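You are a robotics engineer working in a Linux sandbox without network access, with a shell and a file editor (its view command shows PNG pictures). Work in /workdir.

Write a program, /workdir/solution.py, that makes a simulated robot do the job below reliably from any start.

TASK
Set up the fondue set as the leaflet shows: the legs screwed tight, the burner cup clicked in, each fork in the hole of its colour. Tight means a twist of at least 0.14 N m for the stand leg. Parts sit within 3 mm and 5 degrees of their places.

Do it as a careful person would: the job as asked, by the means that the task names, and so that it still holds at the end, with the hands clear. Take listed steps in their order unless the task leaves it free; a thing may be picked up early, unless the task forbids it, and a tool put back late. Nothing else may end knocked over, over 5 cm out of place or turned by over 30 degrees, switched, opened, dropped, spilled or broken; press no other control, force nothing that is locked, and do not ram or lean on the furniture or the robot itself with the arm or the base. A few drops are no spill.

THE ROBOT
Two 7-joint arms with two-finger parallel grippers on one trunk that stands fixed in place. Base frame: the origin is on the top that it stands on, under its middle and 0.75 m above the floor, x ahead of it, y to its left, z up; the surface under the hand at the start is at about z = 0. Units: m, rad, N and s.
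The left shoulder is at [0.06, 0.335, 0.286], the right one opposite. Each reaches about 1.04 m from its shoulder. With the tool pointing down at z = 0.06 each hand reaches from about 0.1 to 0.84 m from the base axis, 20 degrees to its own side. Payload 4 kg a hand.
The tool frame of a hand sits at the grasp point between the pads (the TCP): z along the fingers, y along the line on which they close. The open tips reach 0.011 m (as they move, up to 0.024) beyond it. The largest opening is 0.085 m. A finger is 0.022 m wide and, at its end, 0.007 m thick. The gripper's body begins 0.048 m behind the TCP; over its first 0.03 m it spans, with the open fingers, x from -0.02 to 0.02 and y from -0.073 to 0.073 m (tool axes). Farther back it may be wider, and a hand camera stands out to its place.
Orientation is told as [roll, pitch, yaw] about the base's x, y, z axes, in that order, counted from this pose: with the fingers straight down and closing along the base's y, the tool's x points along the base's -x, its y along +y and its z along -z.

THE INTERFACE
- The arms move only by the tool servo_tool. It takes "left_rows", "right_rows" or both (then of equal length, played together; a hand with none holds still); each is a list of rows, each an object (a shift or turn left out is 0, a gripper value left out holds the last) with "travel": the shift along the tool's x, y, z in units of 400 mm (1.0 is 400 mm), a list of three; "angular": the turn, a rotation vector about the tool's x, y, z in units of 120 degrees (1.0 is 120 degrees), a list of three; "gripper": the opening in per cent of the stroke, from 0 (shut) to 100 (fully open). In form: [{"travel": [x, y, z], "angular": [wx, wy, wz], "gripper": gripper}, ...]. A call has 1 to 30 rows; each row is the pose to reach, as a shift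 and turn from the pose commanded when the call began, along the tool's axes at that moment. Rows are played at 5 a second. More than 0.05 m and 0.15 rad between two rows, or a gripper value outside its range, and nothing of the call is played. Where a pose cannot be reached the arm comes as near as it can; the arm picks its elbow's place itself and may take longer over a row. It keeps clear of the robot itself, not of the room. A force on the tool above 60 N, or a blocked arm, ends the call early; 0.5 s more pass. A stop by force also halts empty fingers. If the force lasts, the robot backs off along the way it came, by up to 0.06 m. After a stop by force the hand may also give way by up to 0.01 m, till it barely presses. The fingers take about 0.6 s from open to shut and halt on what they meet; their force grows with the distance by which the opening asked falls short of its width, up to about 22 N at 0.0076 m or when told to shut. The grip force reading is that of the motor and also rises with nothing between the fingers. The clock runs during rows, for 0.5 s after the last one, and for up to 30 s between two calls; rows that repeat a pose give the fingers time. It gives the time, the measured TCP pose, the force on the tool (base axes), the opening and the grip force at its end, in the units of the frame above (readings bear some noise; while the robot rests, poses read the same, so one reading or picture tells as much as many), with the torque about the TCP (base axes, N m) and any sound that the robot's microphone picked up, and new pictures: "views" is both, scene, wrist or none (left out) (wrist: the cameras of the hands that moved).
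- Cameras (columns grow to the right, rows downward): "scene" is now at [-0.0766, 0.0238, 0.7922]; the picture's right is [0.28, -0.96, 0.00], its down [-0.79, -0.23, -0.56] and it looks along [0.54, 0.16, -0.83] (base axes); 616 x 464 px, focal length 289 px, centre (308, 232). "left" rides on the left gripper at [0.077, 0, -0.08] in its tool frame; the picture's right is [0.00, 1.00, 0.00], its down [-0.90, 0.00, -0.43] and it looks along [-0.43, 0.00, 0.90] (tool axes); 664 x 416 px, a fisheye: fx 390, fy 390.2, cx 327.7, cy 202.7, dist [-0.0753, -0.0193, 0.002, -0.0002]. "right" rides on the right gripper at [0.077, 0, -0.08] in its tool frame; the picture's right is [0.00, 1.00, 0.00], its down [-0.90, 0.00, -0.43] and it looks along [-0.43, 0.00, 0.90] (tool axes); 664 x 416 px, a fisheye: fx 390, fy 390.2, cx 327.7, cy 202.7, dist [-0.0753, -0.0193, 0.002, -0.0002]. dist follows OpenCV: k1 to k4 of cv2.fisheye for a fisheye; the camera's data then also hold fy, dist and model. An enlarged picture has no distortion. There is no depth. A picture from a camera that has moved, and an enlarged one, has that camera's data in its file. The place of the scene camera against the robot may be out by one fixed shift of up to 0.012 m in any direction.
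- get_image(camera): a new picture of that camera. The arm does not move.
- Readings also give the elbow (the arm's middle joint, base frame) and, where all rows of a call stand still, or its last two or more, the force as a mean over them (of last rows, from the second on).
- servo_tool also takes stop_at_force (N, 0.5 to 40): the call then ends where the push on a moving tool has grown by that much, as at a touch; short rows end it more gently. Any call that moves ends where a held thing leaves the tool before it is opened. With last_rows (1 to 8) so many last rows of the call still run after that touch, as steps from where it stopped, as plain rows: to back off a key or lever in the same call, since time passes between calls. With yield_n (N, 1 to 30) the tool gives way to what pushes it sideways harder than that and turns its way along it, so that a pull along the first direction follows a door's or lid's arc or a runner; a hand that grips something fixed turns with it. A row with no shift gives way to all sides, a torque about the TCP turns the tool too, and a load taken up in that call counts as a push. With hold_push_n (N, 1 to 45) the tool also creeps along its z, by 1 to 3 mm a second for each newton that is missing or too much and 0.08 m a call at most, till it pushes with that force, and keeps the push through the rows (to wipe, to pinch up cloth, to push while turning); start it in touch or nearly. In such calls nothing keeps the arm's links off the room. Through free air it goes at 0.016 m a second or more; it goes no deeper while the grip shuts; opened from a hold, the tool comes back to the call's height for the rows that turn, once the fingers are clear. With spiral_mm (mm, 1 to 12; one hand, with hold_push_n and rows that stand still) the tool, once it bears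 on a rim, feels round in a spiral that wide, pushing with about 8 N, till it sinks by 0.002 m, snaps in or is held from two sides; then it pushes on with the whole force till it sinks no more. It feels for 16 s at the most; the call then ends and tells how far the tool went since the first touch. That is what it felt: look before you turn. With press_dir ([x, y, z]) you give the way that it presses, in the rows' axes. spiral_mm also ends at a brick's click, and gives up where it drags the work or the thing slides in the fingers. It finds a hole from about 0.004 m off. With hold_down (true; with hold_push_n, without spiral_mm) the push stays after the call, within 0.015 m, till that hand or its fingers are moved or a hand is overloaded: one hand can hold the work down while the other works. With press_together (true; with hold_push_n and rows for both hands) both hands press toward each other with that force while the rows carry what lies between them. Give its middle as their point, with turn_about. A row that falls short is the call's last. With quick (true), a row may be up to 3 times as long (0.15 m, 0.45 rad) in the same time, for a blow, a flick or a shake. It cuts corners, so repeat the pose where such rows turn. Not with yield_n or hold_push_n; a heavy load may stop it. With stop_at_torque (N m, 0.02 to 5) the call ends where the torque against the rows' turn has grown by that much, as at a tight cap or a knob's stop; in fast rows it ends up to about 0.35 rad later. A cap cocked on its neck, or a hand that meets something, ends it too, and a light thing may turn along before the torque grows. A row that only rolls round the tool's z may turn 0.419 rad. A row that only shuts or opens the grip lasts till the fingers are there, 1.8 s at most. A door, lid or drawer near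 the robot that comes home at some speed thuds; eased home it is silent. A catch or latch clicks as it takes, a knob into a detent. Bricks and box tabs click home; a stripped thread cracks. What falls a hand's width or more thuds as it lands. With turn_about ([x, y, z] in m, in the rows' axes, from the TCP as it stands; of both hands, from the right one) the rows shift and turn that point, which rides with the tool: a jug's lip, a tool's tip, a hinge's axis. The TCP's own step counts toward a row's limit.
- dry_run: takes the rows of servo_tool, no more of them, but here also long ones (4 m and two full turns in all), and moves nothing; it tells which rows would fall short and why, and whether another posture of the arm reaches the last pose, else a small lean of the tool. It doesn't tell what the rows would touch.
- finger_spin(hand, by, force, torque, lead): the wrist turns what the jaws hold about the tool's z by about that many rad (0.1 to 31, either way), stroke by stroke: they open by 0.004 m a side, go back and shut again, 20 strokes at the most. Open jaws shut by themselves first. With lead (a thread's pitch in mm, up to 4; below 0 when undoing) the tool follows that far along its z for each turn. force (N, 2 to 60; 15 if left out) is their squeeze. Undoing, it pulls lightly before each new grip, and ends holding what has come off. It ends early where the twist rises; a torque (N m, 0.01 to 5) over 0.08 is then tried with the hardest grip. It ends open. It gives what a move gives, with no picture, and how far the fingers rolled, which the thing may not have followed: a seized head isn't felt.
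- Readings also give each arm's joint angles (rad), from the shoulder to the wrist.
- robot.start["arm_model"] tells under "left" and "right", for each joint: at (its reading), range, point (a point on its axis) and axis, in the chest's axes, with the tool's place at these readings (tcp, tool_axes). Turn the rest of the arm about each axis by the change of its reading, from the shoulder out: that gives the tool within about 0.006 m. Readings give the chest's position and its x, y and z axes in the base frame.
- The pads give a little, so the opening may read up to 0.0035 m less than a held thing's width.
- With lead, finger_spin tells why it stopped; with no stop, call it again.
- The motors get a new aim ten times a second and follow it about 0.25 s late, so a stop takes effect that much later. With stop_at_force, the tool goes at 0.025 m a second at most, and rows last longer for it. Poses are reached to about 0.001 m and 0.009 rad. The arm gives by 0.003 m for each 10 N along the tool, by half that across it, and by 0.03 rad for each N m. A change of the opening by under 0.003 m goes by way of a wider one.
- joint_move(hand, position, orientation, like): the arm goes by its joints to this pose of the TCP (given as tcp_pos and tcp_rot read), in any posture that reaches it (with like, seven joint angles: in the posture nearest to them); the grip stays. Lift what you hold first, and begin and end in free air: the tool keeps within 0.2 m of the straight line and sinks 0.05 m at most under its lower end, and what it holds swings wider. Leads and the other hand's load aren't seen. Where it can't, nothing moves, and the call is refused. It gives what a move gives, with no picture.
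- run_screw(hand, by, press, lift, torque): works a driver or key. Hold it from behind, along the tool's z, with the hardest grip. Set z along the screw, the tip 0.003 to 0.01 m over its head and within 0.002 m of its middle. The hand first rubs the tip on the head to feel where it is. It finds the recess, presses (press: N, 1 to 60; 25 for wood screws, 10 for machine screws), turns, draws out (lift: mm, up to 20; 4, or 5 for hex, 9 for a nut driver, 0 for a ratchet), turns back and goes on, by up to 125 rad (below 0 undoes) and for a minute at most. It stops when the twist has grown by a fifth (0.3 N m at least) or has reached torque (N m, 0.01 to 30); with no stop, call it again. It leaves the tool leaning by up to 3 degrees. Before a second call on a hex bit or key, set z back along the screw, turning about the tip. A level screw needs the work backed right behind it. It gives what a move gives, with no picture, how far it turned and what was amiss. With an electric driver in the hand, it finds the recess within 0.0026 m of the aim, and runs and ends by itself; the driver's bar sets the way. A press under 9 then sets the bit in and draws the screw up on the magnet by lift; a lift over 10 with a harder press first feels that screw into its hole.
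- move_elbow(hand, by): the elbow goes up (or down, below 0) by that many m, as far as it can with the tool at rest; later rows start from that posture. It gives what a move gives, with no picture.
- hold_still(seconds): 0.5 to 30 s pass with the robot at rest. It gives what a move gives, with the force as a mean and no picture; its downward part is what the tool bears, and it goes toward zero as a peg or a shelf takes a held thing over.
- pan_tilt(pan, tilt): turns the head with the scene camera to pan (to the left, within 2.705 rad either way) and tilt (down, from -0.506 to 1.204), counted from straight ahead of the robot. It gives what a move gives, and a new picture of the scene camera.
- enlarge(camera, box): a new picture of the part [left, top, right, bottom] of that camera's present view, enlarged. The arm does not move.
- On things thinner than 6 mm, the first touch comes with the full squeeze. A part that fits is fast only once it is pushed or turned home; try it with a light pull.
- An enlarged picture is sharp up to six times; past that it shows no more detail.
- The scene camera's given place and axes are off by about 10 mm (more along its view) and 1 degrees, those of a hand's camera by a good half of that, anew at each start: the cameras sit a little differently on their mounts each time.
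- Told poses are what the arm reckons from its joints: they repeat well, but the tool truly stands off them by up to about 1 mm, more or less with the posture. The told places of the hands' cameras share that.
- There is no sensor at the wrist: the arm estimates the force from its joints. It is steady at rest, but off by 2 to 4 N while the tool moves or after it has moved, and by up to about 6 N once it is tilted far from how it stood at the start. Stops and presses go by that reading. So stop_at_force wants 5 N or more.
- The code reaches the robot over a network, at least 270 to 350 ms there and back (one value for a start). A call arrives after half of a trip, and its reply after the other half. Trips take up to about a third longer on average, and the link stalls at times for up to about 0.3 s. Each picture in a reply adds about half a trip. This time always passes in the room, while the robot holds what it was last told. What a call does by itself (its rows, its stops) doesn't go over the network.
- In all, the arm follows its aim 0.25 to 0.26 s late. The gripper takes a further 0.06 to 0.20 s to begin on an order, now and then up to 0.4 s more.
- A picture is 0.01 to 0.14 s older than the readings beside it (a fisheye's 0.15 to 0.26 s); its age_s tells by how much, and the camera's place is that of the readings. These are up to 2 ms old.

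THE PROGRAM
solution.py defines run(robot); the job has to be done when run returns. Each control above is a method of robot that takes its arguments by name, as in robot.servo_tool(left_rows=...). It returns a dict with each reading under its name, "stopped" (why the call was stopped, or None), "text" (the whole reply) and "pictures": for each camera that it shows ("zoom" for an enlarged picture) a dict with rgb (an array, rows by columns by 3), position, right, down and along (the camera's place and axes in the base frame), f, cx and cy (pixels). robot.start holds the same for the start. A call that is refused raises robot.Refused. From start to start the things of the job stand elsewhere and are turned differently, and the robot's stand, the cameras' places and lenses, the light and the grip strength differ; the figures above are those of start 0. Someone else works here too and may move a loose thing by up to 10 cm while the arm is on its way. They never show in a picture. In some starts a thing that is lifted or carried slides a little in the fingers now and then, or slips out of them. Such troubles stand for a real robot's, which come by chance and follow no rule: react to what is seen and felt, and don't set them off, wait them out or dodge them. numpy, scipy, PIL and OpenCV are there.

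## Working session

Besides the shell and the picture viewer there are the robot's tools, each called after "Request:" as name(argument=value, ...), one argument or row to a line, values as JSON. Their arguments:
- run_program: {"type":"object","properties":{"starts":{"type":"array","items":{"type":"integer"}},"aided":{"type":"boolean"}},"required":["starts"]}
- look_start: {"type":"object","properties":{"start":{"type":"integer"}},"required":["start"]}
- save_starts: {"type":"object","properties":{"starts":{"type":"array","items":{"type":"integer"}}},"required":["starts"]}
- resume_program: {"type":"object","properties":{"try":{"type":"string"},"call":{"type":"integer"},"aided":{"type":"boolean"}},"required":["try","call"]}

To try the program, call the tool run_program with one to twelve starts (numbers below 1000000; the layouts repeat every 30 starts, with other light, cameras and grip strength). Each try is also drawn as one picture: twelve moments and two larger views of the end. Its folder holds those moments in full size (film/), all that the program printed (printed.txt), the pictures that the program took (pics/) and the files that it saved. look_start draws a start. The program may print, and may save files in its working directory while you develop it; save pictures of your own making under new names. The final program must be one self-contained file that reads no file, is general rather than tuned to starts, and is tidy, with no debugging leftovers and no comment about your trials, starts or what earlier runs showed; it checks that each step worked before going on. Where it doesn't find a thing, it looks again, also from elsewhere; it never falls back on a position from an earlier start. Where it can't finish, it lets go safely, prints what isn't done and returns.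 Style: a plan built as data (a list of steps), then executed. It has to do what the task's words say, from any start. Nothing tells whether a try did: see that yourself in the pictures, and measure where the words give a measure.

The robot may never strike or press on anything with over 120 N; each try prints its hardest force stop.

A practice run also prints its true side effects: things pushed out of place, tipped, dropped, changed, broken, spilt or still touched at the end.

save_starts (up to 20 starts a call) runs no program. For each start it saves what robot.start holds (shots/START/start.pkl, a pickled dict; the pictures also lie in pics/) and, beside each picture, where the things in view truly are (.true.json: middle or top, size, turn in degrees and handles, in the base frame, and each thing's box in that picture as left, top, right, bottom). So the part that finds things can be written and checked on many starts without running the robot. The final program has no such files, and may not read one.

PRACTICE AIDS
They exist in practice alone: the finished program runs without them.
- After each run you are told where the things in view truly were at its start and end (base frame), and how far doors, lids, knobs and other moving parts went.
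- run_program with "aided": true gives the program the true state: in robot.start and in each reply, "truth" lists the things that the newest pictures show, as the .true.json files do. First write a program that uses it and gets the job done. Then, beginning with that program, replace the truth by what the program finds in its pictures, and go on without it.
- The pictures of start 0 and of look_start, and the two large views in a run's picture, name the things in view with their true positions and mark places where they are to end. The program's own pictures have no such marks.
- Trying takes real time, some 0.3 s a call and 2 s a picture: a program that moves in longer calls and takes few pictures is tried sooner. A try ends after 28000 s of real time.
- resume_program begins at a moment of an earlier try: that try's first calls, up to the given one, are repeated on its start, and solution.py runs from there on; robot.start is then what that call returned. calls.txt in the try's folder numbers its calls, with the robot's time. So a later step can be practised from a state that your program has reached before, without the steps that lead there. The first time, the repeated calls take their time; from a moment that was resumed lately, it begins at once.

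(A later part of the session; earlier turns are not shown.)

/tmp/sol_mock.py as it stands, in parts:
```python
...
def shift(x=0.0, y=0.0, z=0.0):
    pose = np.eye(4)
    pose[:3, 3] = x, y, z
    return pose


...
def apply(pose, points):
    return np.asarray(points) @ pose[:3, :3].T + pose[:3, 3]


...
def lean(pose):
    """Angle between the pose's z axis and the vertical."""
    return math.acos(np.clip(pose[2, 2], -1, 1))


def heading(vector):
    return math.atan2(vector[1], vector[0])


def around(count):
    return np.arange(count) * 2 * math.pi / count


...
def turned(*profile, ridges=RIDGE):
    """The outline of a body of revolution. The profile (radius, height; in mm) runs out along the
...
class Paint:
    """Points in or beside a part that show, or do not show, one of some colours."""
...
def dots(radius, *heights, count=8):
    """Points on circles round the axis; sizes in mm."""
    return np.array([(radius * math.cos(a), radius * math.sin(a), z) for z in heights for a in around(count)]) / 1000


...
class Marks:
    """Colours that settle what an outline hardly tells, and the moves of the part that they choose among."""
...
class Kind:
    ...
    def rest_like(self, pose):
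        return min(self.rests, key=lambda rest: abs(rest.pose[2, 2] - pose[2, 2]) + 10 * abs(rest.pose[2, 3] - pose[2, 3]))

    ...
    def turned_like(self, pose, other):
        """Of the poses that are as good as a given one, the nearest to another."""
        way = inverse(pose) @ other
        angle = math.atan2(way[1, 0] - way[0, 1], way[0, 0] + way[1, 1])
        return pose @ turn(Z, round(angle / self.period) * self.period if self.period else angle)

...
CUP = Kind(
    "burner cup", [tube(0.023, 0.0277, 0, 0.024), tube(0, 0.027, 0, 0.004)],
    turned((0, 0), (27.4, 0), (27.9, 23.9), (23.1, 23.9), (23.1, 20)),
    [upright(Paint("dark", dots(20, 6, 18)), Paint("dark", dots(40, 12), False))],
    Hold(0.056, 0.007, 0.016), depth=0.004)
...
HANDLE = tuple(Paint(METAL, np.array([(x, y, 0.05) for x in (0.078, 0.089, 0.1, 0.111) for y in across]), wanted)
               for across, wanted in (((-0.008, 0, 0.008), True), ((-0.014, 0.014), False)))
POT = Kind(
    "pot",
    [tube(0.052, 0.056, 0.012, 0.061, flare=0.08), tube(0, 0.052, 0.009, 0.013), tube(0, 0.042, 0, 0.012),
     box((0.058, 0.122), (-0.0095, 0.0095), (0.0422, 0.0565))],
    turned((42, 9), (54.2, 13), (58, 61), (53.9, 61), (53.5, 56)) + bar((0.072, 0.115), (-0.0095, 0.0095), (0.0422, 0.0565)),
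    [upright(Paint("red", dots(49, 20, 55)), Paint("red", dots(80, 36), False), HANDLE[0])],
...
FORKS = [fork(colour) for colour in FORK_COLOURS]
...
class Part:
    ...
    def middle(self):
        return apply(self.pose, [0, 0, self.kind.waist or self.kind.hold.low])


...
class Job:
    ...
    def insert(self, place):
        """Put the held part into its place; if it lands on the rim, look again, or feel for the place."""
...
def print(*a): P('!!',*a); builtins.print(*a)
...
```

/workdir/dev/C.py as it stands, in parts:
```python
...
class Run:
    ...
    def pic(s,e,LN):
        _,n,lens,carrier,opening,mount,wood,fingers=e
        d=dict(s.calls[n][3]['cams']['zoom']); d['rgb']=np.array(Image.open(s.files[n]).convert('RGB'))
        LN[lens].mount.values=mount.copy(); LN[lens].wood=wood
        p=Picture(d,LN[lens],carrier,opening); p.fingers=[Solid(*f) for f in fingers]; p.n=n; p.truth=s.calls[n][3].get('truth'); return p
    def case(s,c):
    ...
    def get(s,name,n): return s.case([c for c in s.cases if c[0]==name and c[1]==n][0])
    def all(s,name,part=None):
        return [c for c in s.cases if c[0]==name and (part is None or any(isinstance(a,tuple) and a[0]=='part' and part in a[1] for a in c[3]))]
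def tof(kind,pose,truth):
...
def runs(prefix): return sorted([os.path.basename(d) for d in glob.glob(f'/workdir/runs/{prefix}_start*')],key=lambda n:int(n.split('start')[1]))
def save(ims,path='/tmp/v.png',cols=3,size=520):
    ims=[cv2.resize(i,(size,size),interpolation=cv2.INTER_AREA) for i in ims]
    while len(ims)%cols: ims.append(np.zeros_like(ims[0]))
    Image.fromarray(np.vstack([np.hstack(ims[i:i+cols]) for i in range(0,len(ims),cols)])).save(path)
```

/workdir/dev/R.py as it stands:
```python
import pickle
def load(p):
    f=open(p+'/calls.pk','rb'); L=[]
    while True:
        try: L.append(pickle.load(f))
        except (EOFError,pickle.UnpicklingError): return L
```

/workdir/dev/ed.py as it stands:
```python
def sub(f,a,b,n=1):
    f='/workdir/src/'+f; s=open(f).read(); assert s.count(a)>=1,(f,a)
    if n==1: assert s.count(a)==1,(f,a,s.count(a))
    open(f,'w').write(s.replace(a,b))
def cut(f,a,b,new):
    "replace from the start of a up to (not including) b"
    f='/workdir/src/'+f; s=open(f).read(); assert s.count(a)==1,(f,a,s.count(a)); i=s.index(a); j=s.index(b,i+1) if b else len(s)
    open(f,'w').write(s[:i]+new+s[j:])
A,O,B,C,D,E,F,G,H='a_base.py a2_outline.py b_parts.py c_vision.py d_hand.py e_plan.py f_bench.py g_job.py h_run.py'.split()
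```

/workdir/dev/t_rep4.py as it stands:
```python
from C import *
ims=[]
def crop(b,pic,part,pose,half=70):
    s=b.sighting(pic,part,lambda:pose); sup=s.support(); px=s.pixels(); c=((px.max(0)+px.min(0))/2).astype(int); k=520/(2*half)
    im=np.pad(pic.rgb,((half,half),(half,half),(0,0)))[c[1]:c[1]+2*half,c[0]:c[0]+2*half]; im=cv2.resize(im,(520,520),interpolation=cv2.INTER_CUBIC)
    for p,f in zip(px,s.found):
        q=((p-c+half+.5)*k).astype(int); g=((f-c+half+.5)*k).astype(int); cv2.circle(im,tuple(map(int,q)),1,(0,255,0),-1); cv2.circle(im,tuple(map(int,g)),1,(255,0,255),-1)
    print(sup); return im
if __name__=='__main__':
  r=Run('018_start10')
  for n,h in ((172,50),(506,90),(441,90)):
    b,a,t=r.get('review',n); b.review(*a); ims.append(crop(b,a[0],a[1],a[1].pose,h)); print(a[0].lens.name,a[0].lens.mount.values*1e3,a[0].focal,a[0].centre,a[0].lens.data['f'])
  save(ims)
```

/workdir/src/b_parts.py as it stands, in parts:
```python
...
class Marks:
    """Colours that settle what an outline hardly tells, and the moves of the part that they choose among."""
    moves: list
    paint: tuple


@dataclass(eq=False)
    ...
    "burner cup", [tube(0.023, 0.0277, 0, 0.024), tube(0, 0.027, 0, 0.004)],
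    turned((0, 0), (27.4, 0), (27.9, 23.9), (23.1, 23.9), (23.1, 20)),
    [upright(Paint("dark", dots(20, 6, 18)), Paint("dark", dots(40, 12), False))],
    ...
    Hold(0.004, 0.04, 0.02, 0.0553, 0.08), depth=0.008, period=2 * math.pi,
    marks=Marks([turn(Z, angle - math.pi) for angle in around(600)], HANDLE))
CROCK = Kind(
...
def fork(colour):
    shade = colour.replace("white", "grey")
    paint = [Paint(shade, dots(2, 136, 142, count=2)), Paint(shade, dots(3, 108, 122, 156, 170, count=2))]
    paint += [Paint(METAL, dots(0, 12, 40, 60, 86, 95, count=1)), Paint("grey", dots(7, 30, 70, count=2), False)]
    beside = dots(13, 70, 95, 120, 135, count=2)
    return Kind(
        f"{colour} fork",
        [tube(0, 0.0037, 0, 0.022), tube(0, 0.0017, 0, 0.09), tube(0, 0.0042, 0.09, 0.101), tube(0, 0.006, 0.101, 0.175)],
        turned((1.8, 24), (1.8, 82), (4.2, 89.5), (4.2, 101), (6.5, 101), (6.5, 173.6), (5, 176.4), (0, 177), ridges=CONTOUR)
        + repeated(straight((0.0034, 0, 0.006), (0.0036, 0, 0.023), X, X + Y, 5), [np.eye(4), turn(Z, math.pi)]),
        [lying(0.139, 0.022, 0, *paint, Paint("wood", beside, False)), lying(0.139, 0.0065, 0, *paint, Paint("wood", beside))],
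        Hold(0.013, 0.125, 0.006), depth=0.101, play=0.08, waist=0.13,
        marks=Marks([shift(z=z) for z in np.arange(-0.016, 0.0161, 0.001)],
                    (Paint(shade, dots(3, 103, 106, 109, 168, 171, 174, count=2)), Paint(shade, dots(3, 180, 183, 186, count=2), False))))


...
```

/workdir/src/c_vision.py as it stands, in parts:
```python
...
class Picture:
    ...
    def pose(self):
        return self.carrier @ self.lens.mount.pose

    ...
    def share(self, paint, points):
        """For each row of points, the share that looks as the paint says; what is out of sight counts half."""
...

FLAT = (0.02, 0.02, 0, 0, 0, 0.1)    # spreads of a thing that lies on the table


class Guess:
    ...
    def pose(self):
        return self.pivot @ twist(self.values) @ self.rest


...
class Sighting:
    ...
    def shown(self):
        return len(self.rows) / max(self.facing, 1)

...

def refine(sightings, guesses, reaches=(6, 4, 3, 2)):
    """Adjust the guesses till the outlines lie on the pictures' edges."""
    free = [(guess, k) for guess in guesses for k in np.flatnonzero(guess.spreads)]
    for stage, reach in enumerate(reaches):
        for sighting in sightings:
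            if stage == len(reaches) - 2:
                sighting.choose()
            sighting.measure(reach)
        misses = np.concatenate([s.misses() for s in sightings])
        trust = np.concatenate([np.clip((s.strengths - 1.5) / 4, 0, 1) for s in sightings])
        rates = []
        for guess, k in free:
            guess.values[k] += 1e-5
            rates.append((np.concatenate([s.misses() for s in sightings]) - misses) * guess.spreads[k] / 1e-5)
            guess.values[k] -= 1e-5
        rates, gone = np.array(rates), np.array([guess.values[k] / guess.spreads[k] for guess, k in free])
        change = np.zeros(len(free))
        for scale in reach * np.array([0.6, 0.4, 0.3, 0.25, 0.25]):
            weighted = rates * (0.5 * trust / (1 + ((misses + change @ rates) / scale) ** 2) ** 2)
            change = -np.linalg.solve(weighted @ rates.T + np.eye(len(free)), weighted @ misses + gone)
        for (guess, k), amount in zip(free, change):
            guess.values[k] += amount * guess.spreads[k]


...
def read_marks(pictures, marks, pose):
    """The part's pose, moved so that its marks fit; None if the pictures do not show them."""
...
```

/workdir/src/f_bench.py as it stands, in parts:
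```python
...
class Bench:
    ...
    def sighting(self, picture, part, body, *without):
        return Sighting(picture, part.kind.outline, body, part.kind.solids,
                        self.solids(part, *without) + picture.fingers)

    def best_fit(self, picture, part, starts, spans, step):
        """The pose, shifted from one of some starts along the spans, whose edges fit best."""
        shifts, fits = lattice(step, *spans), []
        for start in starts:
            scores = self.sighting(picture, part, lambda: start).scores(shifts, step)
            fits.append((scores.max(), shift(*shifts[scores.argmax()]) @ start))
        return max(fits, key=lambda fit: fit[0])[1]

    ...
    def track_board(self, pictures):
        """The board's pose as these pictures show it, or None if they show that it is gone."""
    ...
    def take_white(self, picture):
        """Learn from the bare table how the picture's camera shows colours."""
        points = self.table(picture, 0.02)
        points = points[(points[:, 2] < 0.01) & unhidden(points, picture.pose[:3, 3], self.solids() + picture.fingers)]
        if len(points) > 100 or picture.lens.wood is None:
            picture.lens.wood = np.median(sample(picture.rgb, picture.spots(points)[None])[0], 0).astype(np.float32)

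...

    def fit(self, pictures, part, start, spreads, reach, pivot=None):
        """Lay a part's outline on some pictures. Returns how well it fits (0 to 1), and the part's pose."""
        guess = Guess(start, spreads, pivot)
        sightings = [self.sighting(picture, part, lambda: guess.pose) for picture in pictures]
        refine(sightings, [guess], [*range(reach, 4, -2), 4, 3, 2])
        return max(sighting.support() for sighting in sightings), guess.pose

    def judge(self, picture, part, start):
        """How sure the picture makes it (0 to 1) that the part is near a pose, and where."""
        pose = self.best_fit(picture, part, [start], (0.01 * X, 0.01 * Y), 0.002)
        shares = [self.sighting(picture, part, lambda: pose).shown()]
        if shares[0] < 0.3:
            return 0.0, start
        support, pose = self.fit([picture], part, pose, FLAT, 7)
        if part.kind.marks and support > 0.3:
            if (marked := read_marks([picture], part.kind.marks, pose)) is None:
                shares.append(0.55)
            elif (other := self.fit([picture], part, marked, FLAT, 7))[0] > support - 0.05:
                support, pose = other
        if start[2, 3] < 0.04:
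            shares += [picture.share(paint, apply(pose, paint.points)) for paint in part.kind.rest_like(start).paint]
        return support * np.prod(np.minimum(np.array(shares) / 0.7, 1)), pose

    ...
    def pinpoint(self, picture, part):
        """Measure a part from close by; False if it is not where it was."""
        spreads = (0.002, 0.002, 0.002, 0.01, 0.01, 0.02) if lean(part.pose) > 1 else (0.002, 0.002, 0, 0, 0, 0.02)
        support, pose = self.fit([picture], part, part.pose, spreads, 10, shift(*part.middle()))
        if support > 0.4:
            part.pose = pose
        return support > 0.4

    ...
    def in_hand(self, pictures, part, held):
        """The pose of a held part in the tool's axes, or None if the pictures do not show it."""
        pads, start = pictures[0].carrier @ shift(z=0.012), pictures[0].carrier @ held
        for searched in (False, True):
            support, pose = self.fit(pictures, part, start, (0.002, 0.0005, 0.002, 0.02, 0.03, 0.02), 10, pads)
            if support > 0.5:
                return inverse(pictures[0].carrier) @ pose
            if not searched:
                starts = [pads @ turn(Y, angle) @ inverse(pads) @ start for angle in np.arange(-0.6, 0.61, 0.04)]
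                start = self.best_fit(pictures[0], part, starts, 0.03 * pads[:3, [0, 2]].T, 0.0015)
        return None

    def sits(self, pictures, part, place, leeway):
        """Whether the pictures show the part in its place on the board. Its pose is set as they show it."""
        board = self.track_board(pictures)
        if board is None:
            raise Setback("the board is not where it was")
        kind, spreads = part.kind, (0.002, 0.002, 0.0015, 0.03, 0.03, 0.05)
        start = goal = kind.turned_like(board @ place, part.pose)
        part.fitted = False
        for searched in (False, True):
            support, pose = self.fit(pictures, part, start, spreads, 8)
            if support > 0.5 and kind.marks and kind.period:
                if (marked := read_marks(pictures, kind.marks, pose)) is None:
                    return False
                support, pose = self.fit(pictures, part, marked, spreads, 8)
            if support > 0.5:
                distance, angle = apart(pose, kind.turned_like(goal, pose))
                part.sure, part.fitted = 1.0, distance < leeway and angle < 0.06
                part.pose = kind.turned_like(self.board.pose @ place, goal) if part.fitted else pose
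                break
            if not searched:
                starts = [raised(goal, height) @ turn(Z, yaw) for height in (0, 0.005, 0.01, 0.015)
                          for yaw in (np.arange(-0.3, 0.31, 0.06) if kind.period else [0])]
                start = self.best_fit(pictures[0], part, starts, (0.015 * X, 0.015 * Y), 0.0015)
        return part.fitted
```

```bash
cd /workdir/dev; cat > t_low.py <<'EOF'
from C import *
import collections
D=collections.defaultdict(list)
for rn in runs('018'):
    r=Run(rn)
    for name in ('pinpoint','in_hand','sits'):
        cs=r.all(name)
        for c in (cs if name!='in_hand' else cs[1::2]):
            b,a,t=r.case(c); ps=a[0] if isinstance(a[0],list) else [a[0]]; part=a[1]
            if name=='pinpoint': s,pose=b.fit(ps,part,part.pose,(0.002, 0.002, 0.002, 0.01, 0.01, 0.02) if lean(part.pose) > 1 else (0.002, 0.002, 0, 0, 0, 0.02),10,shift(*part.middle()))
            elif name=='in_hand': s,pose=b.fit(ps,part,ps[0].carrier@a[2],(0.002, 0.0005, 0.002, 0.02, 0.03, 0.02), 10, ps[0].carrier@shift(z=.012))
            else:
                bd=b.track_board(ps); s,pose=b.fit(ps,part,part.kind.turned_like(bd@a[2],part.pose),(0.002, 0.002, 0.0015, 0.03, 0.03, 0.05),8)
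            D[name,'fork' if part.kind in FORKS else part.kind.name].append((s,rn[9:],c[1]))
for k in sorted(D): v=sorted(D[k]); print(k,'med %.2f'%v[len(v)//2][0],' '.join('%.2f(%s#%d)'%x for x in v[:5]))
EOF
timeout 570 python3 t_low.py
```

```text
('in_hand', 'burner cup') med 0.64 0.57(11#189) 0.61(25#183) 0.63(5#202) 0.64(10#212) 0.64(12#185)
('in_hand', 'crock') med 0.87 0.64(12#337) 0.81(2#375) 0.83(7#338) 0.84(8#341) 0.86(11#341)
('in_hand', 'damper') med 0.99 0.97(0#257) 0.97(1#266) 0.98(11#253) 0.99(10#278) 0.99(2#288)
('in_hand', 'fork') med 0.80 0.60(9#516) 0.69(5#571) 0.70(8#585) 0.71(1#589) 0.71(9#553)
('in_hand', 'fuel tin') med 0.95 0.90(11#219) 0.93(0#226) 0.93(25#212) 0.93(8#220) 0.94(7#207)
('in_hand', 'leg') med 0.88 0.64(25#48) 0.78(7#89) 0.79(5#138) 0.80(7#45) 0.80(25#136)
('in_hand', 'lid') med 0.97 0.93(10#398) 0.93(7#371) 0.96(5#382) 0.96(12#369) 0.97(0#377)
('in_hand', 'pot') med 0.81 0.58(5#323) 0.67(7#306) 0.67(9#343) 0.72(25#308) 0.79(12#307)
('in_hand', 'pot ring') med 0.91 0.55(5#293) 0.86(25#273) 0.87(1#295) 0.89(9#308) 0.90(7#277)
('pinpoint', 'burner cup') med 0.62 0.42(10#174) 0.52(5#168) 0.53(25#166) 0.58(11#173) 0.61(12#168)
('pinpoint', 'crock') med 0.87 0.52(1#340) 0.74(8#324) 0.81(2#359) 0.85(10#352) 0.86(9#361)
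('pinpoint', 'damper') med 0.97 0.00(7#221) 0.62(25#226) 0.66(1#250) 0.69(0#240) 0.96(8#236)
('pinpoint', 'fork') med 0.89 0.63(0#581) 0.75(9#503) 0.81(1#575) 0.81(5#428) 0.81(10#572)
('pinpoint', 'fuel tin') med 0.77 0.55(11#203) 0.74(1#196) 0.74(5#216) 0.75(2#238) 0.76(0#210)
('pinpoint', 'leg') med 0.87 0.45(4#185) 0.46(4#299) 0.48(9#163) 0.50(4#107) 0.50(4#263)
('pinpoint', 'lid') med 0.99 0.06(8#355) 0.93(0#361) 0.93(25#354) 0.94(10#381) 0.96(9#407)
('pinpoint', 'pot') med 0.91 0.65(11#295) 0.69(8#294) 0.82(0#301) 0.85(2#330) 0.90(5#307)
('pinpoint', 'pot ring') med 0.85 0.59(0#270) 0.79(1#279) 0.82(25#257) 0.85(12#259) 0.85(10#291)
('sits', 'burner cup') med 0.84 0.68(11#197) 0.78(25#191) 0.80(0#202) 0.80(1#188) 0.80(12#193)
('sits', 'crock') med 0.88 0.82(9#384) 0.84(1#365) 0.85(5#360) 0.85(11#349) 0.87(25#348)
('sits', 'damper') med 1.00 0.97(10#286) 0.99(25#249) 1.00(0#265) 1.00(1#274) 1.00(11#261)
('sits', 'fork') med 0.93 0.81(9#566) 0.85(7#565) 0.86(10#597) 0.87(10#565) 0.87(2#633)
('sits', 'fuel tin') med 0.96 0.92(10#254) 0.93(5#239) 0.94(9#254) 0.95(25#220) 0.95(0#234)
('sits', 'leg') med 0.88 0.38(10#72) 0.79(11#103) 0.83(4#194) 0.84(5#146) 0.84(12#100)
('sits', 'lid') med 1.00 1.00(0#385) 1.00(1#396) 1.00(10#406) 1.00(11#380) 1.00(12#377)
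('sits', 'pot') med 0.97 0.85(5#331) 0.89(25#316) 0.91(10#347) 0.94(12#315) 0.96(2#354)
('sits', 'pot ring') med 0.93 0.88(1#303) 0.88(10#315) 0.91(9#316) 0.91(7#285) 0.92(12#283)
```

```bash
cd /workdir/dev; cat > t_rep5.py <<'EOF'
from C import *
from t_rep4 import crop
ims=[]
for rn,nm,n in (('018_start10','pinpoint',174),('018_start5','pinpoint',168),('018_start11','in_hand',189),('018_start25','in_hand',183),('018_start11','pinpoint',203),('018_start5','in_hand',323)):
    r=Run(rn); b,a,t=r.get(nm,n); part=a[1]
    if nm=='pinpoint': b.pinpoint(*a); pic=a[0]; pose=part.pose
    else: pic=a[0][1]; pose=pic.carrier@b.in_hand(*a)
    ims.append(crop(b,pic,part,pose,330))
save(ims)
EOF
python3 t_rep5.py
```

```text
0.4186046511627907
0.5232558139534884
0.5119047619047619
0.5595238095238095
0.5529411764705883
0.4732824427480916
```

View /tmp/v.png

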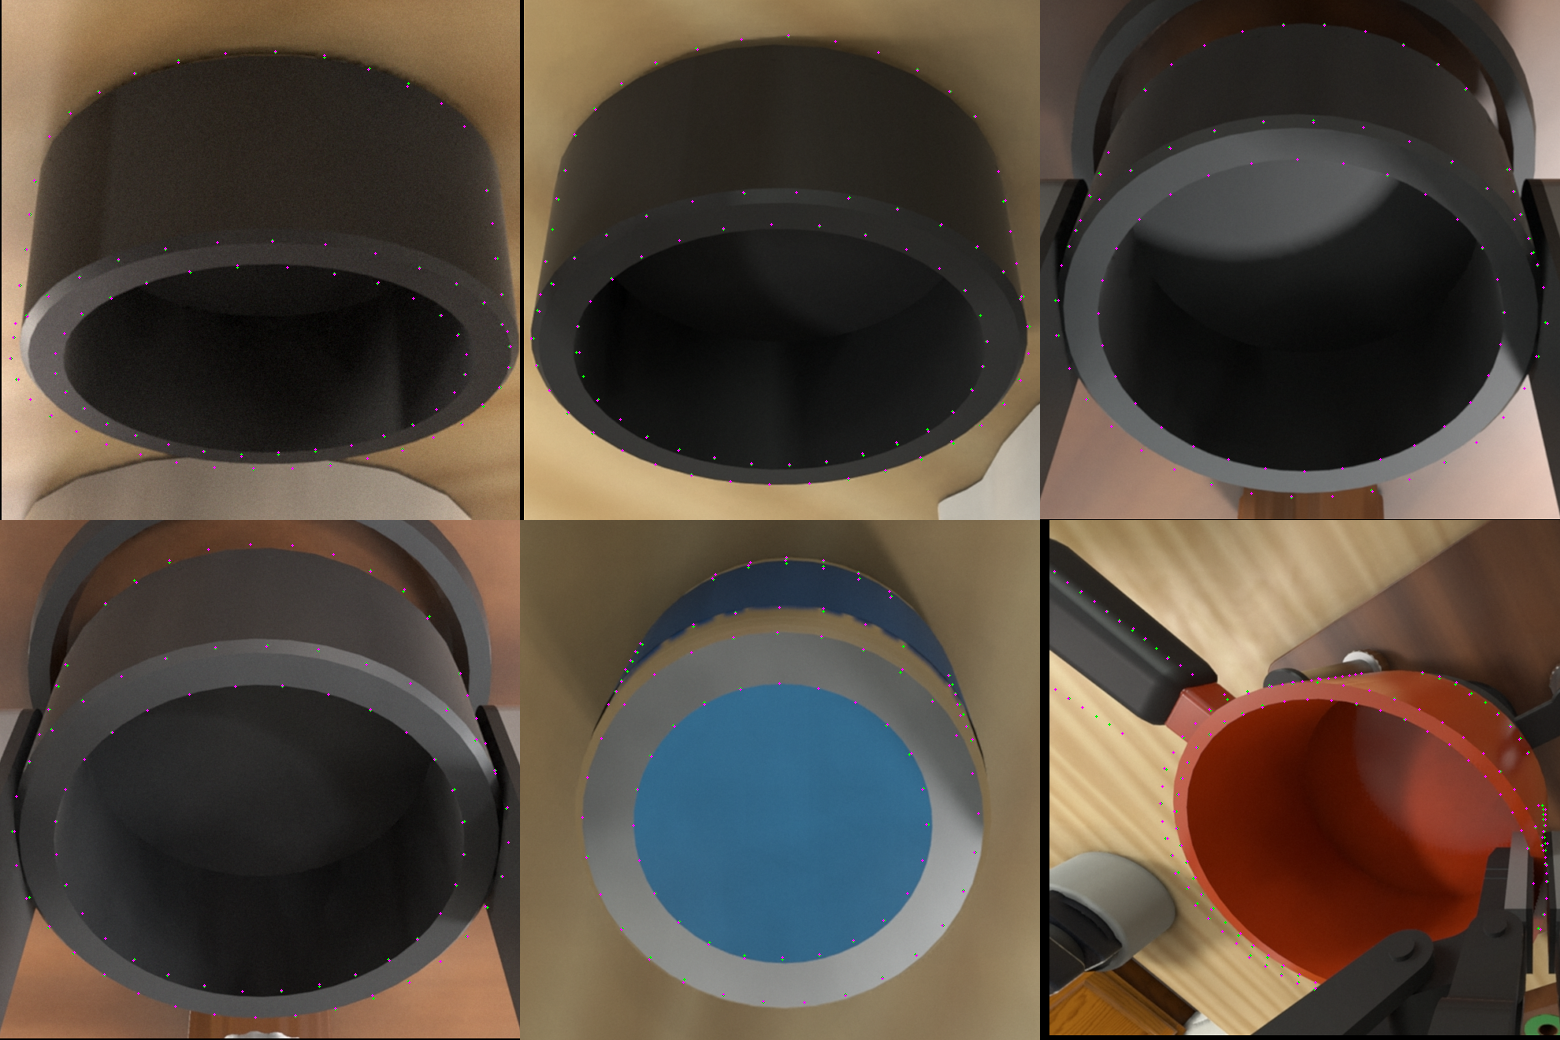

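```bash
cd /workdir/dev; cat > t_cup.py <<'EOF'
from C import *
cases=[]
for rn in runs('018')[:9]:
    r=Run(rn)
    for name in ('pinpoint','in_hand','review'):
        for c in r.all(name,'burner cup')[-1:]:
            b,a,t=r.case(c); ps=a[0][-1:] if isinstance(a[0],list) else [a[0]]
            cases.append((name,b,ps,a,t))
def ev(v):
    r0,r1,ch,h,ri=v
    CUP.outline=turned((0,0),(r0,0),(r1,h-ch),(r1-ch,h),(ri,h),(ri,20)) if ch else turned((0,0),(r0,0),(r1,h),(ri,h),(ri,20)); S=[];E=[]
    for name,b,ps,a,t in cases:
        part=a[1]
        if name!='in_hand': s,pose=b.fit(ps,part,part.pose,(0.002, 0.002, 0, 0, 0, 0.02),10,shift(*part.middle()))
        else: s,pose=b.fit(ps,part,ps[0].carrier@a[2],(0.002, 0.0005, 0.002, 0.02, 0.03, 0.02), 10, ps[0].carrier@shift(z=.012))
        S.append(s); E.append(np.linalg.norm(tof(CUP,pose,t)[1][:2]))
    return np.mean(S),np.min(S),np.nanmedian(E)
print(ev((27.4,27.9,0,23.9,23.1)))
v=np.array([27.6,28,1,24,23.1]); best=ev(v); print(v,best)
for it in range(2):
    for k in range(5):
        for d in (.3,-.3):
            while True:
                w=v.copy(); w[k]+=d; e=ev(w)
                if e[0]>best[0]+.002: v,best=w,e; print(v,best,flush=True)
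                else: break
EOF
timeout 400 python3 t_cup.py; awk '/== put the pot on/,/== put the crock/' ../runs/018_start5/out.txt | cut -c1-200
```

```text
(np.float64(0.7180978102546041), np.float64(0.49411764705882355), np.float64(0.47987695000311803))
[27.6 28.   1.  24.  23.1] (np.float64(0.8934366989729199), np.float64(0.7777777777777778), np.float64(0.5187255766896669))
== put the pot on the ring #301 t 876.5 cpu 31
   choose_carry #301 left cost 1.0 tilt 0.08 at [469.0 214.7   0.0] cpu 0.8 
   review #305 0.93 err [-0.0  0.4 -0.5] lean 0.0/0 yaw 88.1/88.0  0.97/153
   pinpoint #307 True [-0.2 -0.0  0.0  0.0  0.0  0.2] err [-0.2  0.2 -0.5] lean 0.0/0 yaw 88.3/88.0 0.90/150
   in_hand #318 [ 0.9  1.2 -1.4  1.8 -0.5  1.8] err [-2.0  0.6  3.7] lean 1.6/2 yaw 111.4/110.0 0.53/95 0.49/126
   track_board #318 [-0.1  0.2  0.3 -0.0 -0.0 -0.5] 0.66/80
   in_hand #323 [-0.4 -0.6 -1.6 -0.8  0.4  0.8] err [-3.0  0.2  2.2] lean 0.8/3 yaw 110.0/107.0 0.59/97 0.51/127
   track_board #323 [ 0.4  0.2  0.6 -0.0  0.0  0.2] 0.84/70
 # 327 servo_tool 918.0 stopped in row 12 (left hand): force
   lower #327 short -0.5 F [ 1.4 -1.5 -2.5] 
   track_board #331 [-0.2  0.0  0.5 -0.0 -0.0  0.2] 0.75/158
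   sits #331 True [ 0.9 -0.2 -0.3  0.1  0.0  0.6] err [-2.5 -0.3 -0.3] lean 0.1/0 yaw 110.3/107.0 0.84/150 0.86/150
== put the crock into the pot #331 t 921.8 cpu 32
```

```bash
cd /workdir/dev; python3 - <<'EOF'
import sys; sys.path.insert(0,'/workdir/dev')
from ed import *
sub(B,'turned((0, 0), (27.4, 0), (27.9, 23.9), (23.1, 23.9), (23.1, 20))','turned((0, 0), (27.6, 0), (28, 23), (27, 24), (23.1, 24), (23.1, 20))')
EOF
cat > t_pot.py <<'EOF'
from C import *
def e(pose,t):
    tt,d=tof(POT,pose,t); return '%s yaw %+.1f lean %.1f/%s'%(np.round(d,1),(np.degrees(heading(pose[:,0]))-tt['yaw']+180)%360-180,np.degrees(lean(pose)),tt['tilt'])
SP=(0.002, 0.0005, 0.002, 0.02, 0.03, 0.02)
for rn in runs('018'):
    if rn in('018_start12','018_start25'): continue
    r=Run(rn)
    for c in r.all('in_hand','pot'):
        b,a,t=r.case(c); ps,part,held=a
        if part.kind is not POT: continue
        pads=ps[0].carrier@shift(z=.012); st=ps[0].carrier@held
        s,p=b.fit(ps,part,st,SP,10,pads); out=f'{rn[9:]} #{c[1]} {s:.2f} {e(p,t)}'
        s,p=b.fit(ps,part,st,SP,20,pads); out+=f' | r20 {s:.2f} {e(p,t)}'
        m=read_marks(ps,POT.marks,p)
        if m is not None: s,p=b.fit(ps,part,m,SP,10,pads); out+=f' | marks {s:.2f} {e(p,t)}'
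        print(out)
    for c in r.all('sits','pot'):
        b,a,t=r.case(c); ps,part,place=a
        if part.kind is not POT: continue
        bd=b.track_board(ps); sp=(0.002, 0.002, 0.0015, 0.03, 0.03, 0.05); s,p=b.fit(ps,part,bd@place,sp,8); out=f'    sits {s:.2f} {e(p,t)}'
        m=read_marks(ps,POT.marks,p)
        if m is not None: s,p=b.fit(ps,part,m,sp,8); out+=f' | marks {e(m,t)} -> {s:.2f} {e(p,t)}'
        print(out)
EOF
timeout 400 python3 t_pot.py
```

```text
0 #312 0.70 [-0.4 -0.3  2.5] yaw -0.3 lean 0.8/2 | r20 0.95 [-0.5 -0.4  0.4] yaw -0.2 lean 1.4/2
0 #317 0.81 [-0.5  0.4  0.2] yaw +0.5 lean 0.9/1 | r20 0.93 [-0.6  0.7 -0.3] yaw +0.3 lean 0.6/1
    sits 0.97 [-0.2  0.1  0. ] yaw -0.4 lean 0.1/0 | marks [-0.2  0.1  0. ] yaw -0.4 lean 0.1/0 -> 0.97 [-0.2  0.1  0. ] yaw -0.4 lean 0.1/0
1 #321 0.87 [-0.7  0.2 -0.3] yaw -0.5 lean 1.0/1 | r20 0.87 [-0.7  0.2 -0.3] yaw -0.5 lean 1.0/1
1 #326 0.89 [-0.1  0.4  0.2] yaw +0.0 lean 0.4/0 | r20 0.91 [-0.1  0.4  0.2] yaw +0.0 lean 0.4/0
    sits 0.98 [-0.4 -0.1 -0.4] yaw +0.3 lean 0.1/0 | marks [-0.4 -0.1 -0.4] yaw +0.3 lean 0.1/0 -> 0.98 [-0.4 -0.1 -0.5] yaw +0.3 lean 0.1/0
2 #341 0.95 [-0.7 -0.8 -0.3] yaw -0.4 lean 0.8/1 | r20 0.96 [-0.7 -0.8 -0.3] yaw -0.4 lean 0.8/1
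2 #346 0.99 [ 0.1  0.1 -0.1] yaw -0.0 lean 0.1/0 | r20 0.99 [ 0.1  0.1 -0.1] yaw -0.0 lean 0.1/0
    sits 0.96 [-0.1 -0.3 -0.7] yaw -0.6 lean 0.1/0 | marks [-0.1 -0.3 -0.7] yaw -0.6 lean 0.1/0 -> 0.96 [-0.1 -0.3 -0.7] yaw -0.6 lean 0.1/0
5 #318 0.52 [-2.1  0.6  3.9] yaw +1.6 lean 1.6/2 | r20 0.86 [ 0.   0.  -0.3] yaw +0.0 lean 1.6/2
5 #323 0.58 [-3.3  0.2  1.9] yaw +3.1 lean 0.7/3 | r20 0.94 [-2.6 -0.8 -0.1] yaw +4.5 lean 2.7/3
    sits 0.85 [-2.5 -0.3 -0.2] yaw +3.3 lean 0.1/0 | marks [-0.9  0.3 -0.2] yaw +0.3 lean 0.1/0 -> 0.95 [-0.6  0.4 -0.3] yaw -0.3 lean 0.1/0
7 #301 0.63 [-1.7  0.4  1.5] yaw +0.8 lean 0.4/1 | r20 0.94 [-0.7  0.2 -0.3] yaw -0.1 lean 1.0/1
7 #306 0.67 [-1.1 -0.2  0.7] yaw +1.2 lean 0.2/1 | r20 0.93 [-0.2 -0.4 -1.2] yaw +0.3 lean 1.3/1
    sits 0.98 [ 0.2  0.1 -0.5] yaw +0.3 lean 0.2/0 | marks [-0.2 -0.  -0.5] yaw +0.9 lean 0.2/0 -> 0.98 [ 0.2  0.1 -0.5] yaw +0.4 lean 0.2/0
8 #305 0.95 [-0.   0.3  0.1] yaw -0.3 lean 1.6/1 | r20 0.93 [-0.   0.4  0. ] yaw -0.3 lean 1.6/1
8 #310 0.94 [-0.4  0.1  0.7] yaw -0.6 lean 0.6/1 | r20 0.92 [-0.4  0.1  0.7] yaw -0.6 lean 0.6/1
    sits 0.99 [-0.2  0.2  0.3] yaw -0.7 lean 0.1/0 | marks [-0.2  0.2  0.3] yaw -0.7 lean 0.1/0 -> 0.99 [-0.2  0.2  0.3] yaw -0.7 lean 0.0/0
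9 #338 0.62 [-2.1  0.1  0.4] yaw -0.4 lean 1.2/2 | r20 0.96 [-0.1 -0.5 -0.5] yaw -0.5 lean 1.4/2
9 #343 0.67 [-1.2  0.6  0.9] yaw -1.4 lean 0.2/2 | r20 0.97 [-0.5 -0.2 -0.2] yaw +0.1 lean 2.1/2
9 #348 0.65 [-0.6  0.9  1.1] yaw -2.1 lean 0.3/2 | r20 0.96 [ 0.1  0.1 -0.1] yaw -0.5 lean 1.7/2
    sits 0.99 [ 0.  -0.   0.1] yaw -0.2 lean 0.1/0 | marks [ 0.  -0.   0.1] yaw -0.2 lean 0.1/0 -> 0.99 [ 0.  -0.   0.1] yaw -0.2 lean 0.1/0
10 #334 0.90 [0.5 0.  0.3] yaw -1.1 lean 0.8/1 | r20 0.90 [0.5 0.  0.3] yaw -1.1 lean 0.8/1 | marks 0.88 [ 0.5 -0.   0.3] yaw -1.1 lean 0.8/1
10 #339 0.93 [ 0.7  0.3 -0.2] yaw -0.6 lean 0.3/1 | r20 0.93 [ 0.7  0.3 -0.2] yaw -0.6 lean 0.3/1 | marks 0.93 [ 0.7  0.3 -0.2] yaw -0.6 lean 0.3/1
    sits 0.91 [ 0.   0.5 -0.1] yaw -0.2 lean 0.3/0 | marks [ 0.   0.5 -0.1] yaw -0.2 lean 0.3/0 -> 0.92 [ 0.   0.5 -0. ] yaw -0.2 lean 0.3/0
11 #306 0.48 [0.7 3.4 0.7] yaw -2.5 lean 1.4/1 | r20 0.96 [ 0.2  0.6 -1.2] yaw -0.3 lean 1.3/1
11 #311 0.95 [-0.4 -0.4 -0.7] yaw +0.2 lean 0.2/0 | r20 0.95 [-0.4 -0.4 -0.7] yaw +0.2 lean 0.2/0
    sits 0.97 [-0.  -0.1 -0.9] yaw +0.2 lean 0.1/0 | marks [ 0.3  0.  -0.9] yaw -0.4 lean 0.1/0 -> 0.97 [-0.  -0.1 -1. ] yaw +0.2 lean 0.1/0
```

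```bash
cd /workdir/dev; cat > t_low.py <<'EOF'
from C import *
import collections
D=collections.defaultdict(list)
for rn in runs('018'):
    r=Run(rn)
    for name in ('pinpoint','in_hand','sits'):
        cs=r.all(name)
        for c in cs[::2] if name=='sits' else cs if name!='in_hand' else cs[int(rn[9:])%3::3]:
            b,a,t=r.case(c); ps=a[0] if isinstance(a[0],list) else [a[0]]; part=a[1]; row=[]
            if name=='sits': bd=b.track_board(ps)
            for R in (8 if name=='sits' else 10,20):
                if name=='pinpoint': s,pose=b.fit(ps,part,part.pose,(0.002, 0.002, 0.002, 0.01, 0.01, 0.02) if lean(part.pose) > 1 else (0.002, 0.002, 0, 0, 0, 0.02),R,shift(*part.middle()))
                elif name=='in_hand': s,pose=b.fit(ps,part,ps[0].carrier@a[2],(0.002, 0.0005, 0.002, 0.02, 0.03, 0.02), R, ps[0].carrier@shift(z=.012))
                else: s,pose=b.fit(ps,part,part.kind.turned_like(bd@a[2],part.pose),(0.002, 0.002, 0.0015, 0.03, 0.03, 0.05),R)
                row+=[s,np.linalg.norm(tof(part.kind,pose,t)[1])]
            if max(row[0],row[2])>.2: D[name,'fork' if part.kind in FORKS else part.kind.name].append(row)
for k in sorted(D):
    v=np.array(D[k]); best=np.where((v[:,2]>v[:,0])[:,None],v[:,2:],v[:,:2])
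    print('%-26s'%str(k),len(v),*[' | sup %.2f/%.2f err %.2f/%.1f'%(x[:,0].min(),x[:,0].mean(),np.nanmean(x[:,1]),np.nanmax(x[:,1])) for x in (v[:,:2],v[:,2:],best)])
EOF
timeout 570 python3 t_low.py;  cat /tmp/mockb.txt | grep -v "   t " | tail -n +12
```

```text
('in_hand', 'burner cup')  7  | sup 0.87/0.92 err 1.02/1.6  | sup 0.87/0.92 err 1.02/1.6  | sup 0.87/0.92 err 1.02/1.6
('in_hand', 'crock')       9  | sup 0.81/0.88 err 0.62/1.5  | sup 0.81/0.87 err 0.63/1.5  | sup 0.81/0.88 err 0.62/1.5
('in_hand', 'damper')      8  | sup 0.97/0.99 err 0.82/1.1  | sup 0.97/0.99 err 0.82/1.1  | sup 0.97/0.99 err 0.82/1.1
('in_hand', 'fork')        48  | sup 0.69/0.80 err 1.17/2.6  | sup 0.66/0.80 err 1.22/2.4  | sup 0.69/0.81 err 1.17/2.4
('in_hand', 'fuel tin')    7  | sup 0.90/0.95 err 1.29/1.9  | sup 0.90/0.95 err 1.30/1.9  | sup 0.90/0.95 err 1.29/1.9
('in_hand', 'leg')         24  | sup 0.64/0.86 err 1.05/1.9  | sup 0.77/0.86 err 1.04/1.9  | sup 0.79/0.87 err 1.04/1.9
('in_hand', 'lid')         6  | sup 0.93/0.97 err 1.16/1.5  | sup 0.93/0.97 err 1.16/1.5  | sup 0.93/0.97 err 1.16/1.5
('in_hand', 'pot')         7  | sup 0.48/0.74 err 5.65/27.8  | sup 0.86/0.94 err 4.61/27.6  | sup 0.86/0.95 err 4.61/27.6
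('in_hand', 'pot ring')    7  | sup 0.86/0.89 err 0.85/1.8  | sup 0.87/0.90 err 0.85/1.8  | sup 0.87/0.90 err 0.85/1.8
('pinpoint', 'burner cup') 15  | sup 0.78/0.88 err 0.63/1.1  | sup 0.78/0.88 err 0.63/1.1  | sup 0.78/0.88 err 0.63/1.1
('pinpoint', 'crock')      11  | sup 0.52/0.83 err 0.59/1.0  | sup 0.53/0.83 err 0.59/1.0  | sup 0.53/0.83 err 0.59/1.0
('pinpoint', 'damper')     12  | sup 0.62/0.90 err 0.68/1.4  | sup 0.61/0.90 err 0.69/1.4  | sup 0.65/0.90 err 0.70/1.4
('pinpoint', 'fork')       64  | sup 0.63/0.88 err 0.96/7.7  | sup 0.76/0.89 err 0.97/6.8  | sup 0.76/0.89 err 0.96/6.8
('pinpoint', 'fuel tin')   11  | sup 0.55/0.77 err 1.06/1.6  | sup 0.64/0.78 err 1.00/1.6  | sup 0.64/0.79 err 1.03/1.6
('pinpoint', 'leg')        85  | sup 0.45/0.83 err 1.48/3.9  | sup 0.50/0.83 err 1.54/4.7  | sup 0.50/0.84 err 1.50/4.7
('pinpoint', 'lid')        13  | sup 0.93/0.97 err 1.13/1.3  | sup 0.93/0.98 err 1.13/1.3  | sup 0.93/0.98 err 1.13/1.3
('pinpoint', 'pot')        11  | sup 0.65/0.88 err 4.69/27.7  | sup 0.65/0.88 err 4.69/27.7  | sup 0.65/0.88 err 4.69/27.7
('pinpoint', 'pot ring')   11  | sup 0.59/0.84 err 0.44/0.7  | sup 0.57/0.84 err 0.44/0.7  | sup 0.59/0.85 err 0.44/0.7
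('sits', 'burner cup')     10  | sup 0.80/0.88 err 1.01/1.4  | sup 0.80/0.88 err 1.00/1.4  | sup 0.80/0.88 err 1.00/1.4
('sits', 'crock')          1  | sup 0.88/0.88 err 1.12/1.1  | sup 0.88/0.88 err 1.12/1.1  | sup 0.88/0.88 err 1.12/1.1
('sits', 'damper')         10  | sup 0.99/1.00 err 1.02/2.2  | sup 0.99/1.00 err 1.02/2.2  | sup 0.99/1.00 err 1.02/2.2
('sits', 'fork')           30  | sup 0.81/0.92 err 1.68/2.9  | sup 0.79/0.92 err 1.68/2.8  | sup 0.84/0.93 err 1.66/2.9
('sits', 'fuel tin')       1  | sup 0.92/0.92 err 1.64/1.6  | sup 0.92/0.92 err 1.55/1.6  | sup 0.92/0.92 err 1.64/1.6
('sits', 'leg')            37  | sup 0.79/0.88 err 1.13/2.7  | sup 0.78/0.88 err 1.13/2.7  | sup 0.79/0.88 err 1.13/2.7
('sits', 'lid')            10  | sup 1.00/1.00 err 0.91/1.7  | sup 0.99/1.00 err 0.91/1.7  | sup 1.00/1.00 err 0.91/1.7
('sits', 'pot')            10  | sup 0.85/0.95 err 5.05/27.2  | sup 0.93/0.97 err 5.13/28.1  | sup 0.93/0.97 err 5.13/28.1
('sits', 'pot ring')       1  | sup 0.88/0.88 err 0.80/0.8  | sup 0.88/0.88 err 0.80/0.8  | sup 0.88/0.88 err 0.80/0.8
start 11 16: The fondue set is set up.
start 12 16: The fondue set is set up.
start 13 16: The fondue set is set up.
start 14 16: Setback (tighten the third leg): the left hand fell short by 0.001 m: no stop.
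The fondue set is set up.
start 15 16: The fondue set is set up.
```

```bash
cd /workdir/dev; cat > /tmp/e4.py <<'EOF'
from ed import *
sub(F,'''    def fit(self, pictures, part, start, spreads, reach, pivot=None):''','''    def fit(self, pictures, part, start, spreads, pivot=None, reaches=(20, 16, 12, 9, 6, 4, 3, 2)):''')
sub(F,'refine(sightings, [guess], [*range(reach, 4, -2), 4, 3, 2])','refine(sightings, [guess], reaches)')
sub(F,'self.fit([picture], part, pose, FLAT, 7)','self.fit([picture], part, pose, FLAT, reaches=NEAR)')
sub(F,'self.fit([picture], part, marked, FLAT, 7)','self.fit([picture], part, marked, FLAT, reaches=NEAR)')
sub(F,'spreads, 10, shift(*part.middle()))','spreads, shift(*part.middle()))')
sub(F,'0.02, 0.03, 0.02), 10, pads)','0.02, 0.03, 0.02), pads)')
sub(F,'start, spreads, 8)','start, spreads)')
sub(F,'marked, spreads, 8)','marked, spreads)')
sub(C,'''FLAT = (0.02, 0.02, 0, 0, 0, 0.1)    # spreads of a thing that lies on the table
''','''FLAT = (0.02, 0.02, 0, 0, 0, 0.1)    # spreads of a thing that lies on the table
NEAR = (7, 5, 4, 3, 2)               # pixels within which edges are sought, round by round, for a close guess
''')
sub(C,'def refine(sightings, guesses, reaches=(6, 4, 3, 2)):','def refine(sightings, guesses, reaches):')
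EOF
python3 - <<'EOF'
import sys; sys.path.insert(0,'/workdir/dev'); exec(open('/tmp/e4.py').read())
EOF
grep -n "refine(" ../src/*.py | cut -c1-150
timeout 500 python3 t_rep2.py 2>&1 | grep -v "sits pot True" | cut -c1-330; cat /tmp/mockb.txt | grep -v "   t " | tail -n +18
```

```text
../src/c_vision.py:230:def refine(sightings, guesses, reaches):
../src/f_bench.py:35:        refine([sighting], [board, picture.lens.mount], (5, 4, 3, 3, 2, 2))
../src/f_bench.py:42:        refine([sighting], [leaflet], (4, 3, 2, 2))
../src/f_bench.py:54:                refine([fingers], [picture.lens.mount], (6, 6, 4, 3, 2, 2))
../src/f_bench.py:59:        refine(sightings, [board, *mounts], (10, 8, 6, 4, 3, 2, 2))
../src/f_bench.py:94:            refine(sightings, [board], (8, 6, 4, 3, 2))
../src/f_bench.py:151:        refine(sightings, [guess], reaches)
018_start0 survey 5s [pot 0.91 [ 0.  1. -1.] yaw 0.3]
   review [#299 pot 0.99 [-0.  1. -1.] yaw -0.3 ] [#579 blue fork 0.00 [nan nan nan]  ['blue fork']]
018_start1 survey 6s [pot 0.97 [ 1.  0. -1.] yaw -0.2]
   review [#307 pot 0.97 [ 0. -0. -1.] yaw 0.4 ]
018_start2 survey 6s [pot 0.99 [ 1.  0. -1.] yaw -0.2]
   review [#186 burner cup 0.60 [ 1. -1.  0.]  ] [#328 pot 0.80 [-1.  0. -1.] yaw -0.2 ]
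018_start4 survey 5s [pot 0.92 [-0.  1. -1.] yaw -0.3]
   review
018_start5 survey 6s [first leg 0.68 [ 2. -1. -1.] ] [pot 0.97 [-0.  1. -1.] yaw 0.4]
   review [#305 pot 0.98 [-0.  0. -1.] yaw 0.1 ]
018_start7 survey 4s [pot 0.98 [ 1.  1. -1.] yaw -0.4]
   review [#225 damper 0.87 [-0.  1.  0.]  ['damper']] [#288 pot 0.99 [ 0.  1. -1.] yaw -0.5 ]
018_start8 survey 6s [pot 0.98 [-1. -0. -1.] yaw 1.2]
   review [#292 pot 0.99 [ 0. -0. -1.] yaw 0.3 ] [#359 lid 1.00 [-0.  0. -1.]  ['lid']]
018_start9 survey 5s [pot 1.00 [-0. -1. -1.] yaw 0.2]
   review [#320 pot 0.99 [-0. -0. -1.] yaw -0.1 ] [#325 pot 0.97 [-0.  0. -1.] yaw -0.1 ]
018_start10 survey 6s [pot 0.91 [ 1.  0. -1.] yaw 0.8]
   review [#318 pot 0.93 [ 1.  0. -1.] yaw 0.0 ] [#321 pot 0.92 [ 0.  0. -1.] yaw 0.1 ]
018_start11 survey 5s [pot 0.98 [ 0. -1. -1.] yaw 0.5]
   review [#293 pot 0.99 [ 0. -1. -1.] yaw 0.0 ]
018_start12 survey 4s [pot 0.76 [ 1.  0. -1.] yaw -0.7]
   review [#286 pot 0.95 [ 0. -0. -1.] yaw -0.8 ] [#289 pot 0.92 [ 0.  0. -1.] yaw -0.7 ] [#538 purple fork 0.59 [ 0.  0. -0.]  ] [#541 purple fork 0.78 [ 0.  1. -0.]  ['purple fork']]
   sits pot False true yaw 59.0 board 0.1 seen 59.2
018_start25 survey 5s [pot 0.98 [-0. -1. -1.] yaw -0.3]
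   review [#284 pot 0.91 [-0. -1. -1.] yaw -0.6 ] [#287 pot 0.92 [-0. -0. -1.] yaw -0.4 ] [#290 pot 0.63 [-17.  -5.  -1.] yaw 30.8 ]
   sits pot False true yaw 79.0 board 0.2 seen 78.6
start 16 16: The fondue set is set up.
start 17 16: Setback (tighten the third leg): the left hand fell short by 0.001 m: no stop.
The fondue set is set up.
start 18 16: The fondue set is set up.
start 19 16: The fondue set is set up.
```

```bash
cd /workdir/dev; python3 - <<'EOF'
import sys; sys.path.insert(0,'/workdir/dev')
from ed import *
sub(B,'''    moves: list
    paint: tuple
''','''    moves: list
    paint: tuple
    weight: float           # by how much less well the outline may fit where they put the part
''')
sub(B,'for angle in around(600)], HANDLE))','for angle in around(600)], HANDLE, 1.0))')
sub(B,'''        marks=Marks([shift(z=z) for z in np.arange(-0.016, 0.0161, 0.001)],
                    (Paint(shade, dots(3, 103, 106, 109, 168, 171, 174, count=2)), Paint(shade, dots(3, 180, 183, 186, count=2), False))))
''','''        marks=Marks([shift(z=z) for z in np.arange(-0.016, 0.0161, 0.001)], ends, 0.05))
''')
sub(B,'''    beside = dots(13,''','''    ends = Paint(shade, dots(3, 103, 106, 109, 168, 171, 174, count=2)), Paint(shade, dots(3, 180, 183, 186, count=2), False)
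    beside = dots(13,''')
sub(F,'[0] > support - 0.05:','[0] > support - part.kind.marks.weight:')
EOF
cat > t_rep3.py <<'EOF'
from C import *
from t_rep4 import crop
ims=[]
for rn,n,nm in (('018_start0',579,'blue fork'),('018_start2',186,'burner cup'),('018_start12',538,'purple fork')):
    r=Run(rn); b,a,t=r.get('review',n); part=a[1]; pic=a[0]; b.take_white(pic)
    start=part.pose; print(rn,'start',tof(part.kind,start,t)[1], start[:3,3], b.judge(pic,part,start)[0])
    pose=b.best_fit(pic,part,[start],(0.01*X,0.01*Y),0.002); print(' best',tof(part.kind,pose,t)[1], b.sighting(pic,part,lambda:pose).shown())
    sup,pose=b.fit([pic],part,pose,FLAT,reaches=NEAR); print(' fit',sup,tof(part.kind,pose,t)[1])
    print(np.round([pic.share(p,apply(pose,p.points)) for p in part.kind.rest_like(start).paint],2))
    ims.append(crop(b,pic,part,pose,200 if n==579 else 90))
save(ims)
EOF
python3 t_rep3.py
```

```text
018_start0 start [ 3.54 -2.93  0.5 ] [0.39 0.54 0.01] 0.33928571428571436
 best [ 1.54 -0.93  0.5 ] 1.0
 fit 0.59375 [ 1.03 -1.78  0.5 ]
[1.  1.  0.6 1.  1. ]
0.59375
018_start2 start [ 0.81 -0.8   0.  ] [ 0.21 -0.41  0.  ] 0.5979381443298969
 best [ 0.81 -0.8   0.  ] 1.0
 fit 0.5979381443298969 [ 0.53 -0.66  0.  ]
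[1. 1.]
0.5979381443298969
018_start12 start [ 0.61 -0.47 -0.  ] [ 0.31 -0.41  0.02] 0.5931122448979592
 best [ 0.61 -0.47 -0.  ] 0.9795918367346939
 fit 0.9583333333333334 [ 0.16  0.33 -0.  ]
[0.5  1.   0.6  1.   0.88]
0.9583333333333334
```

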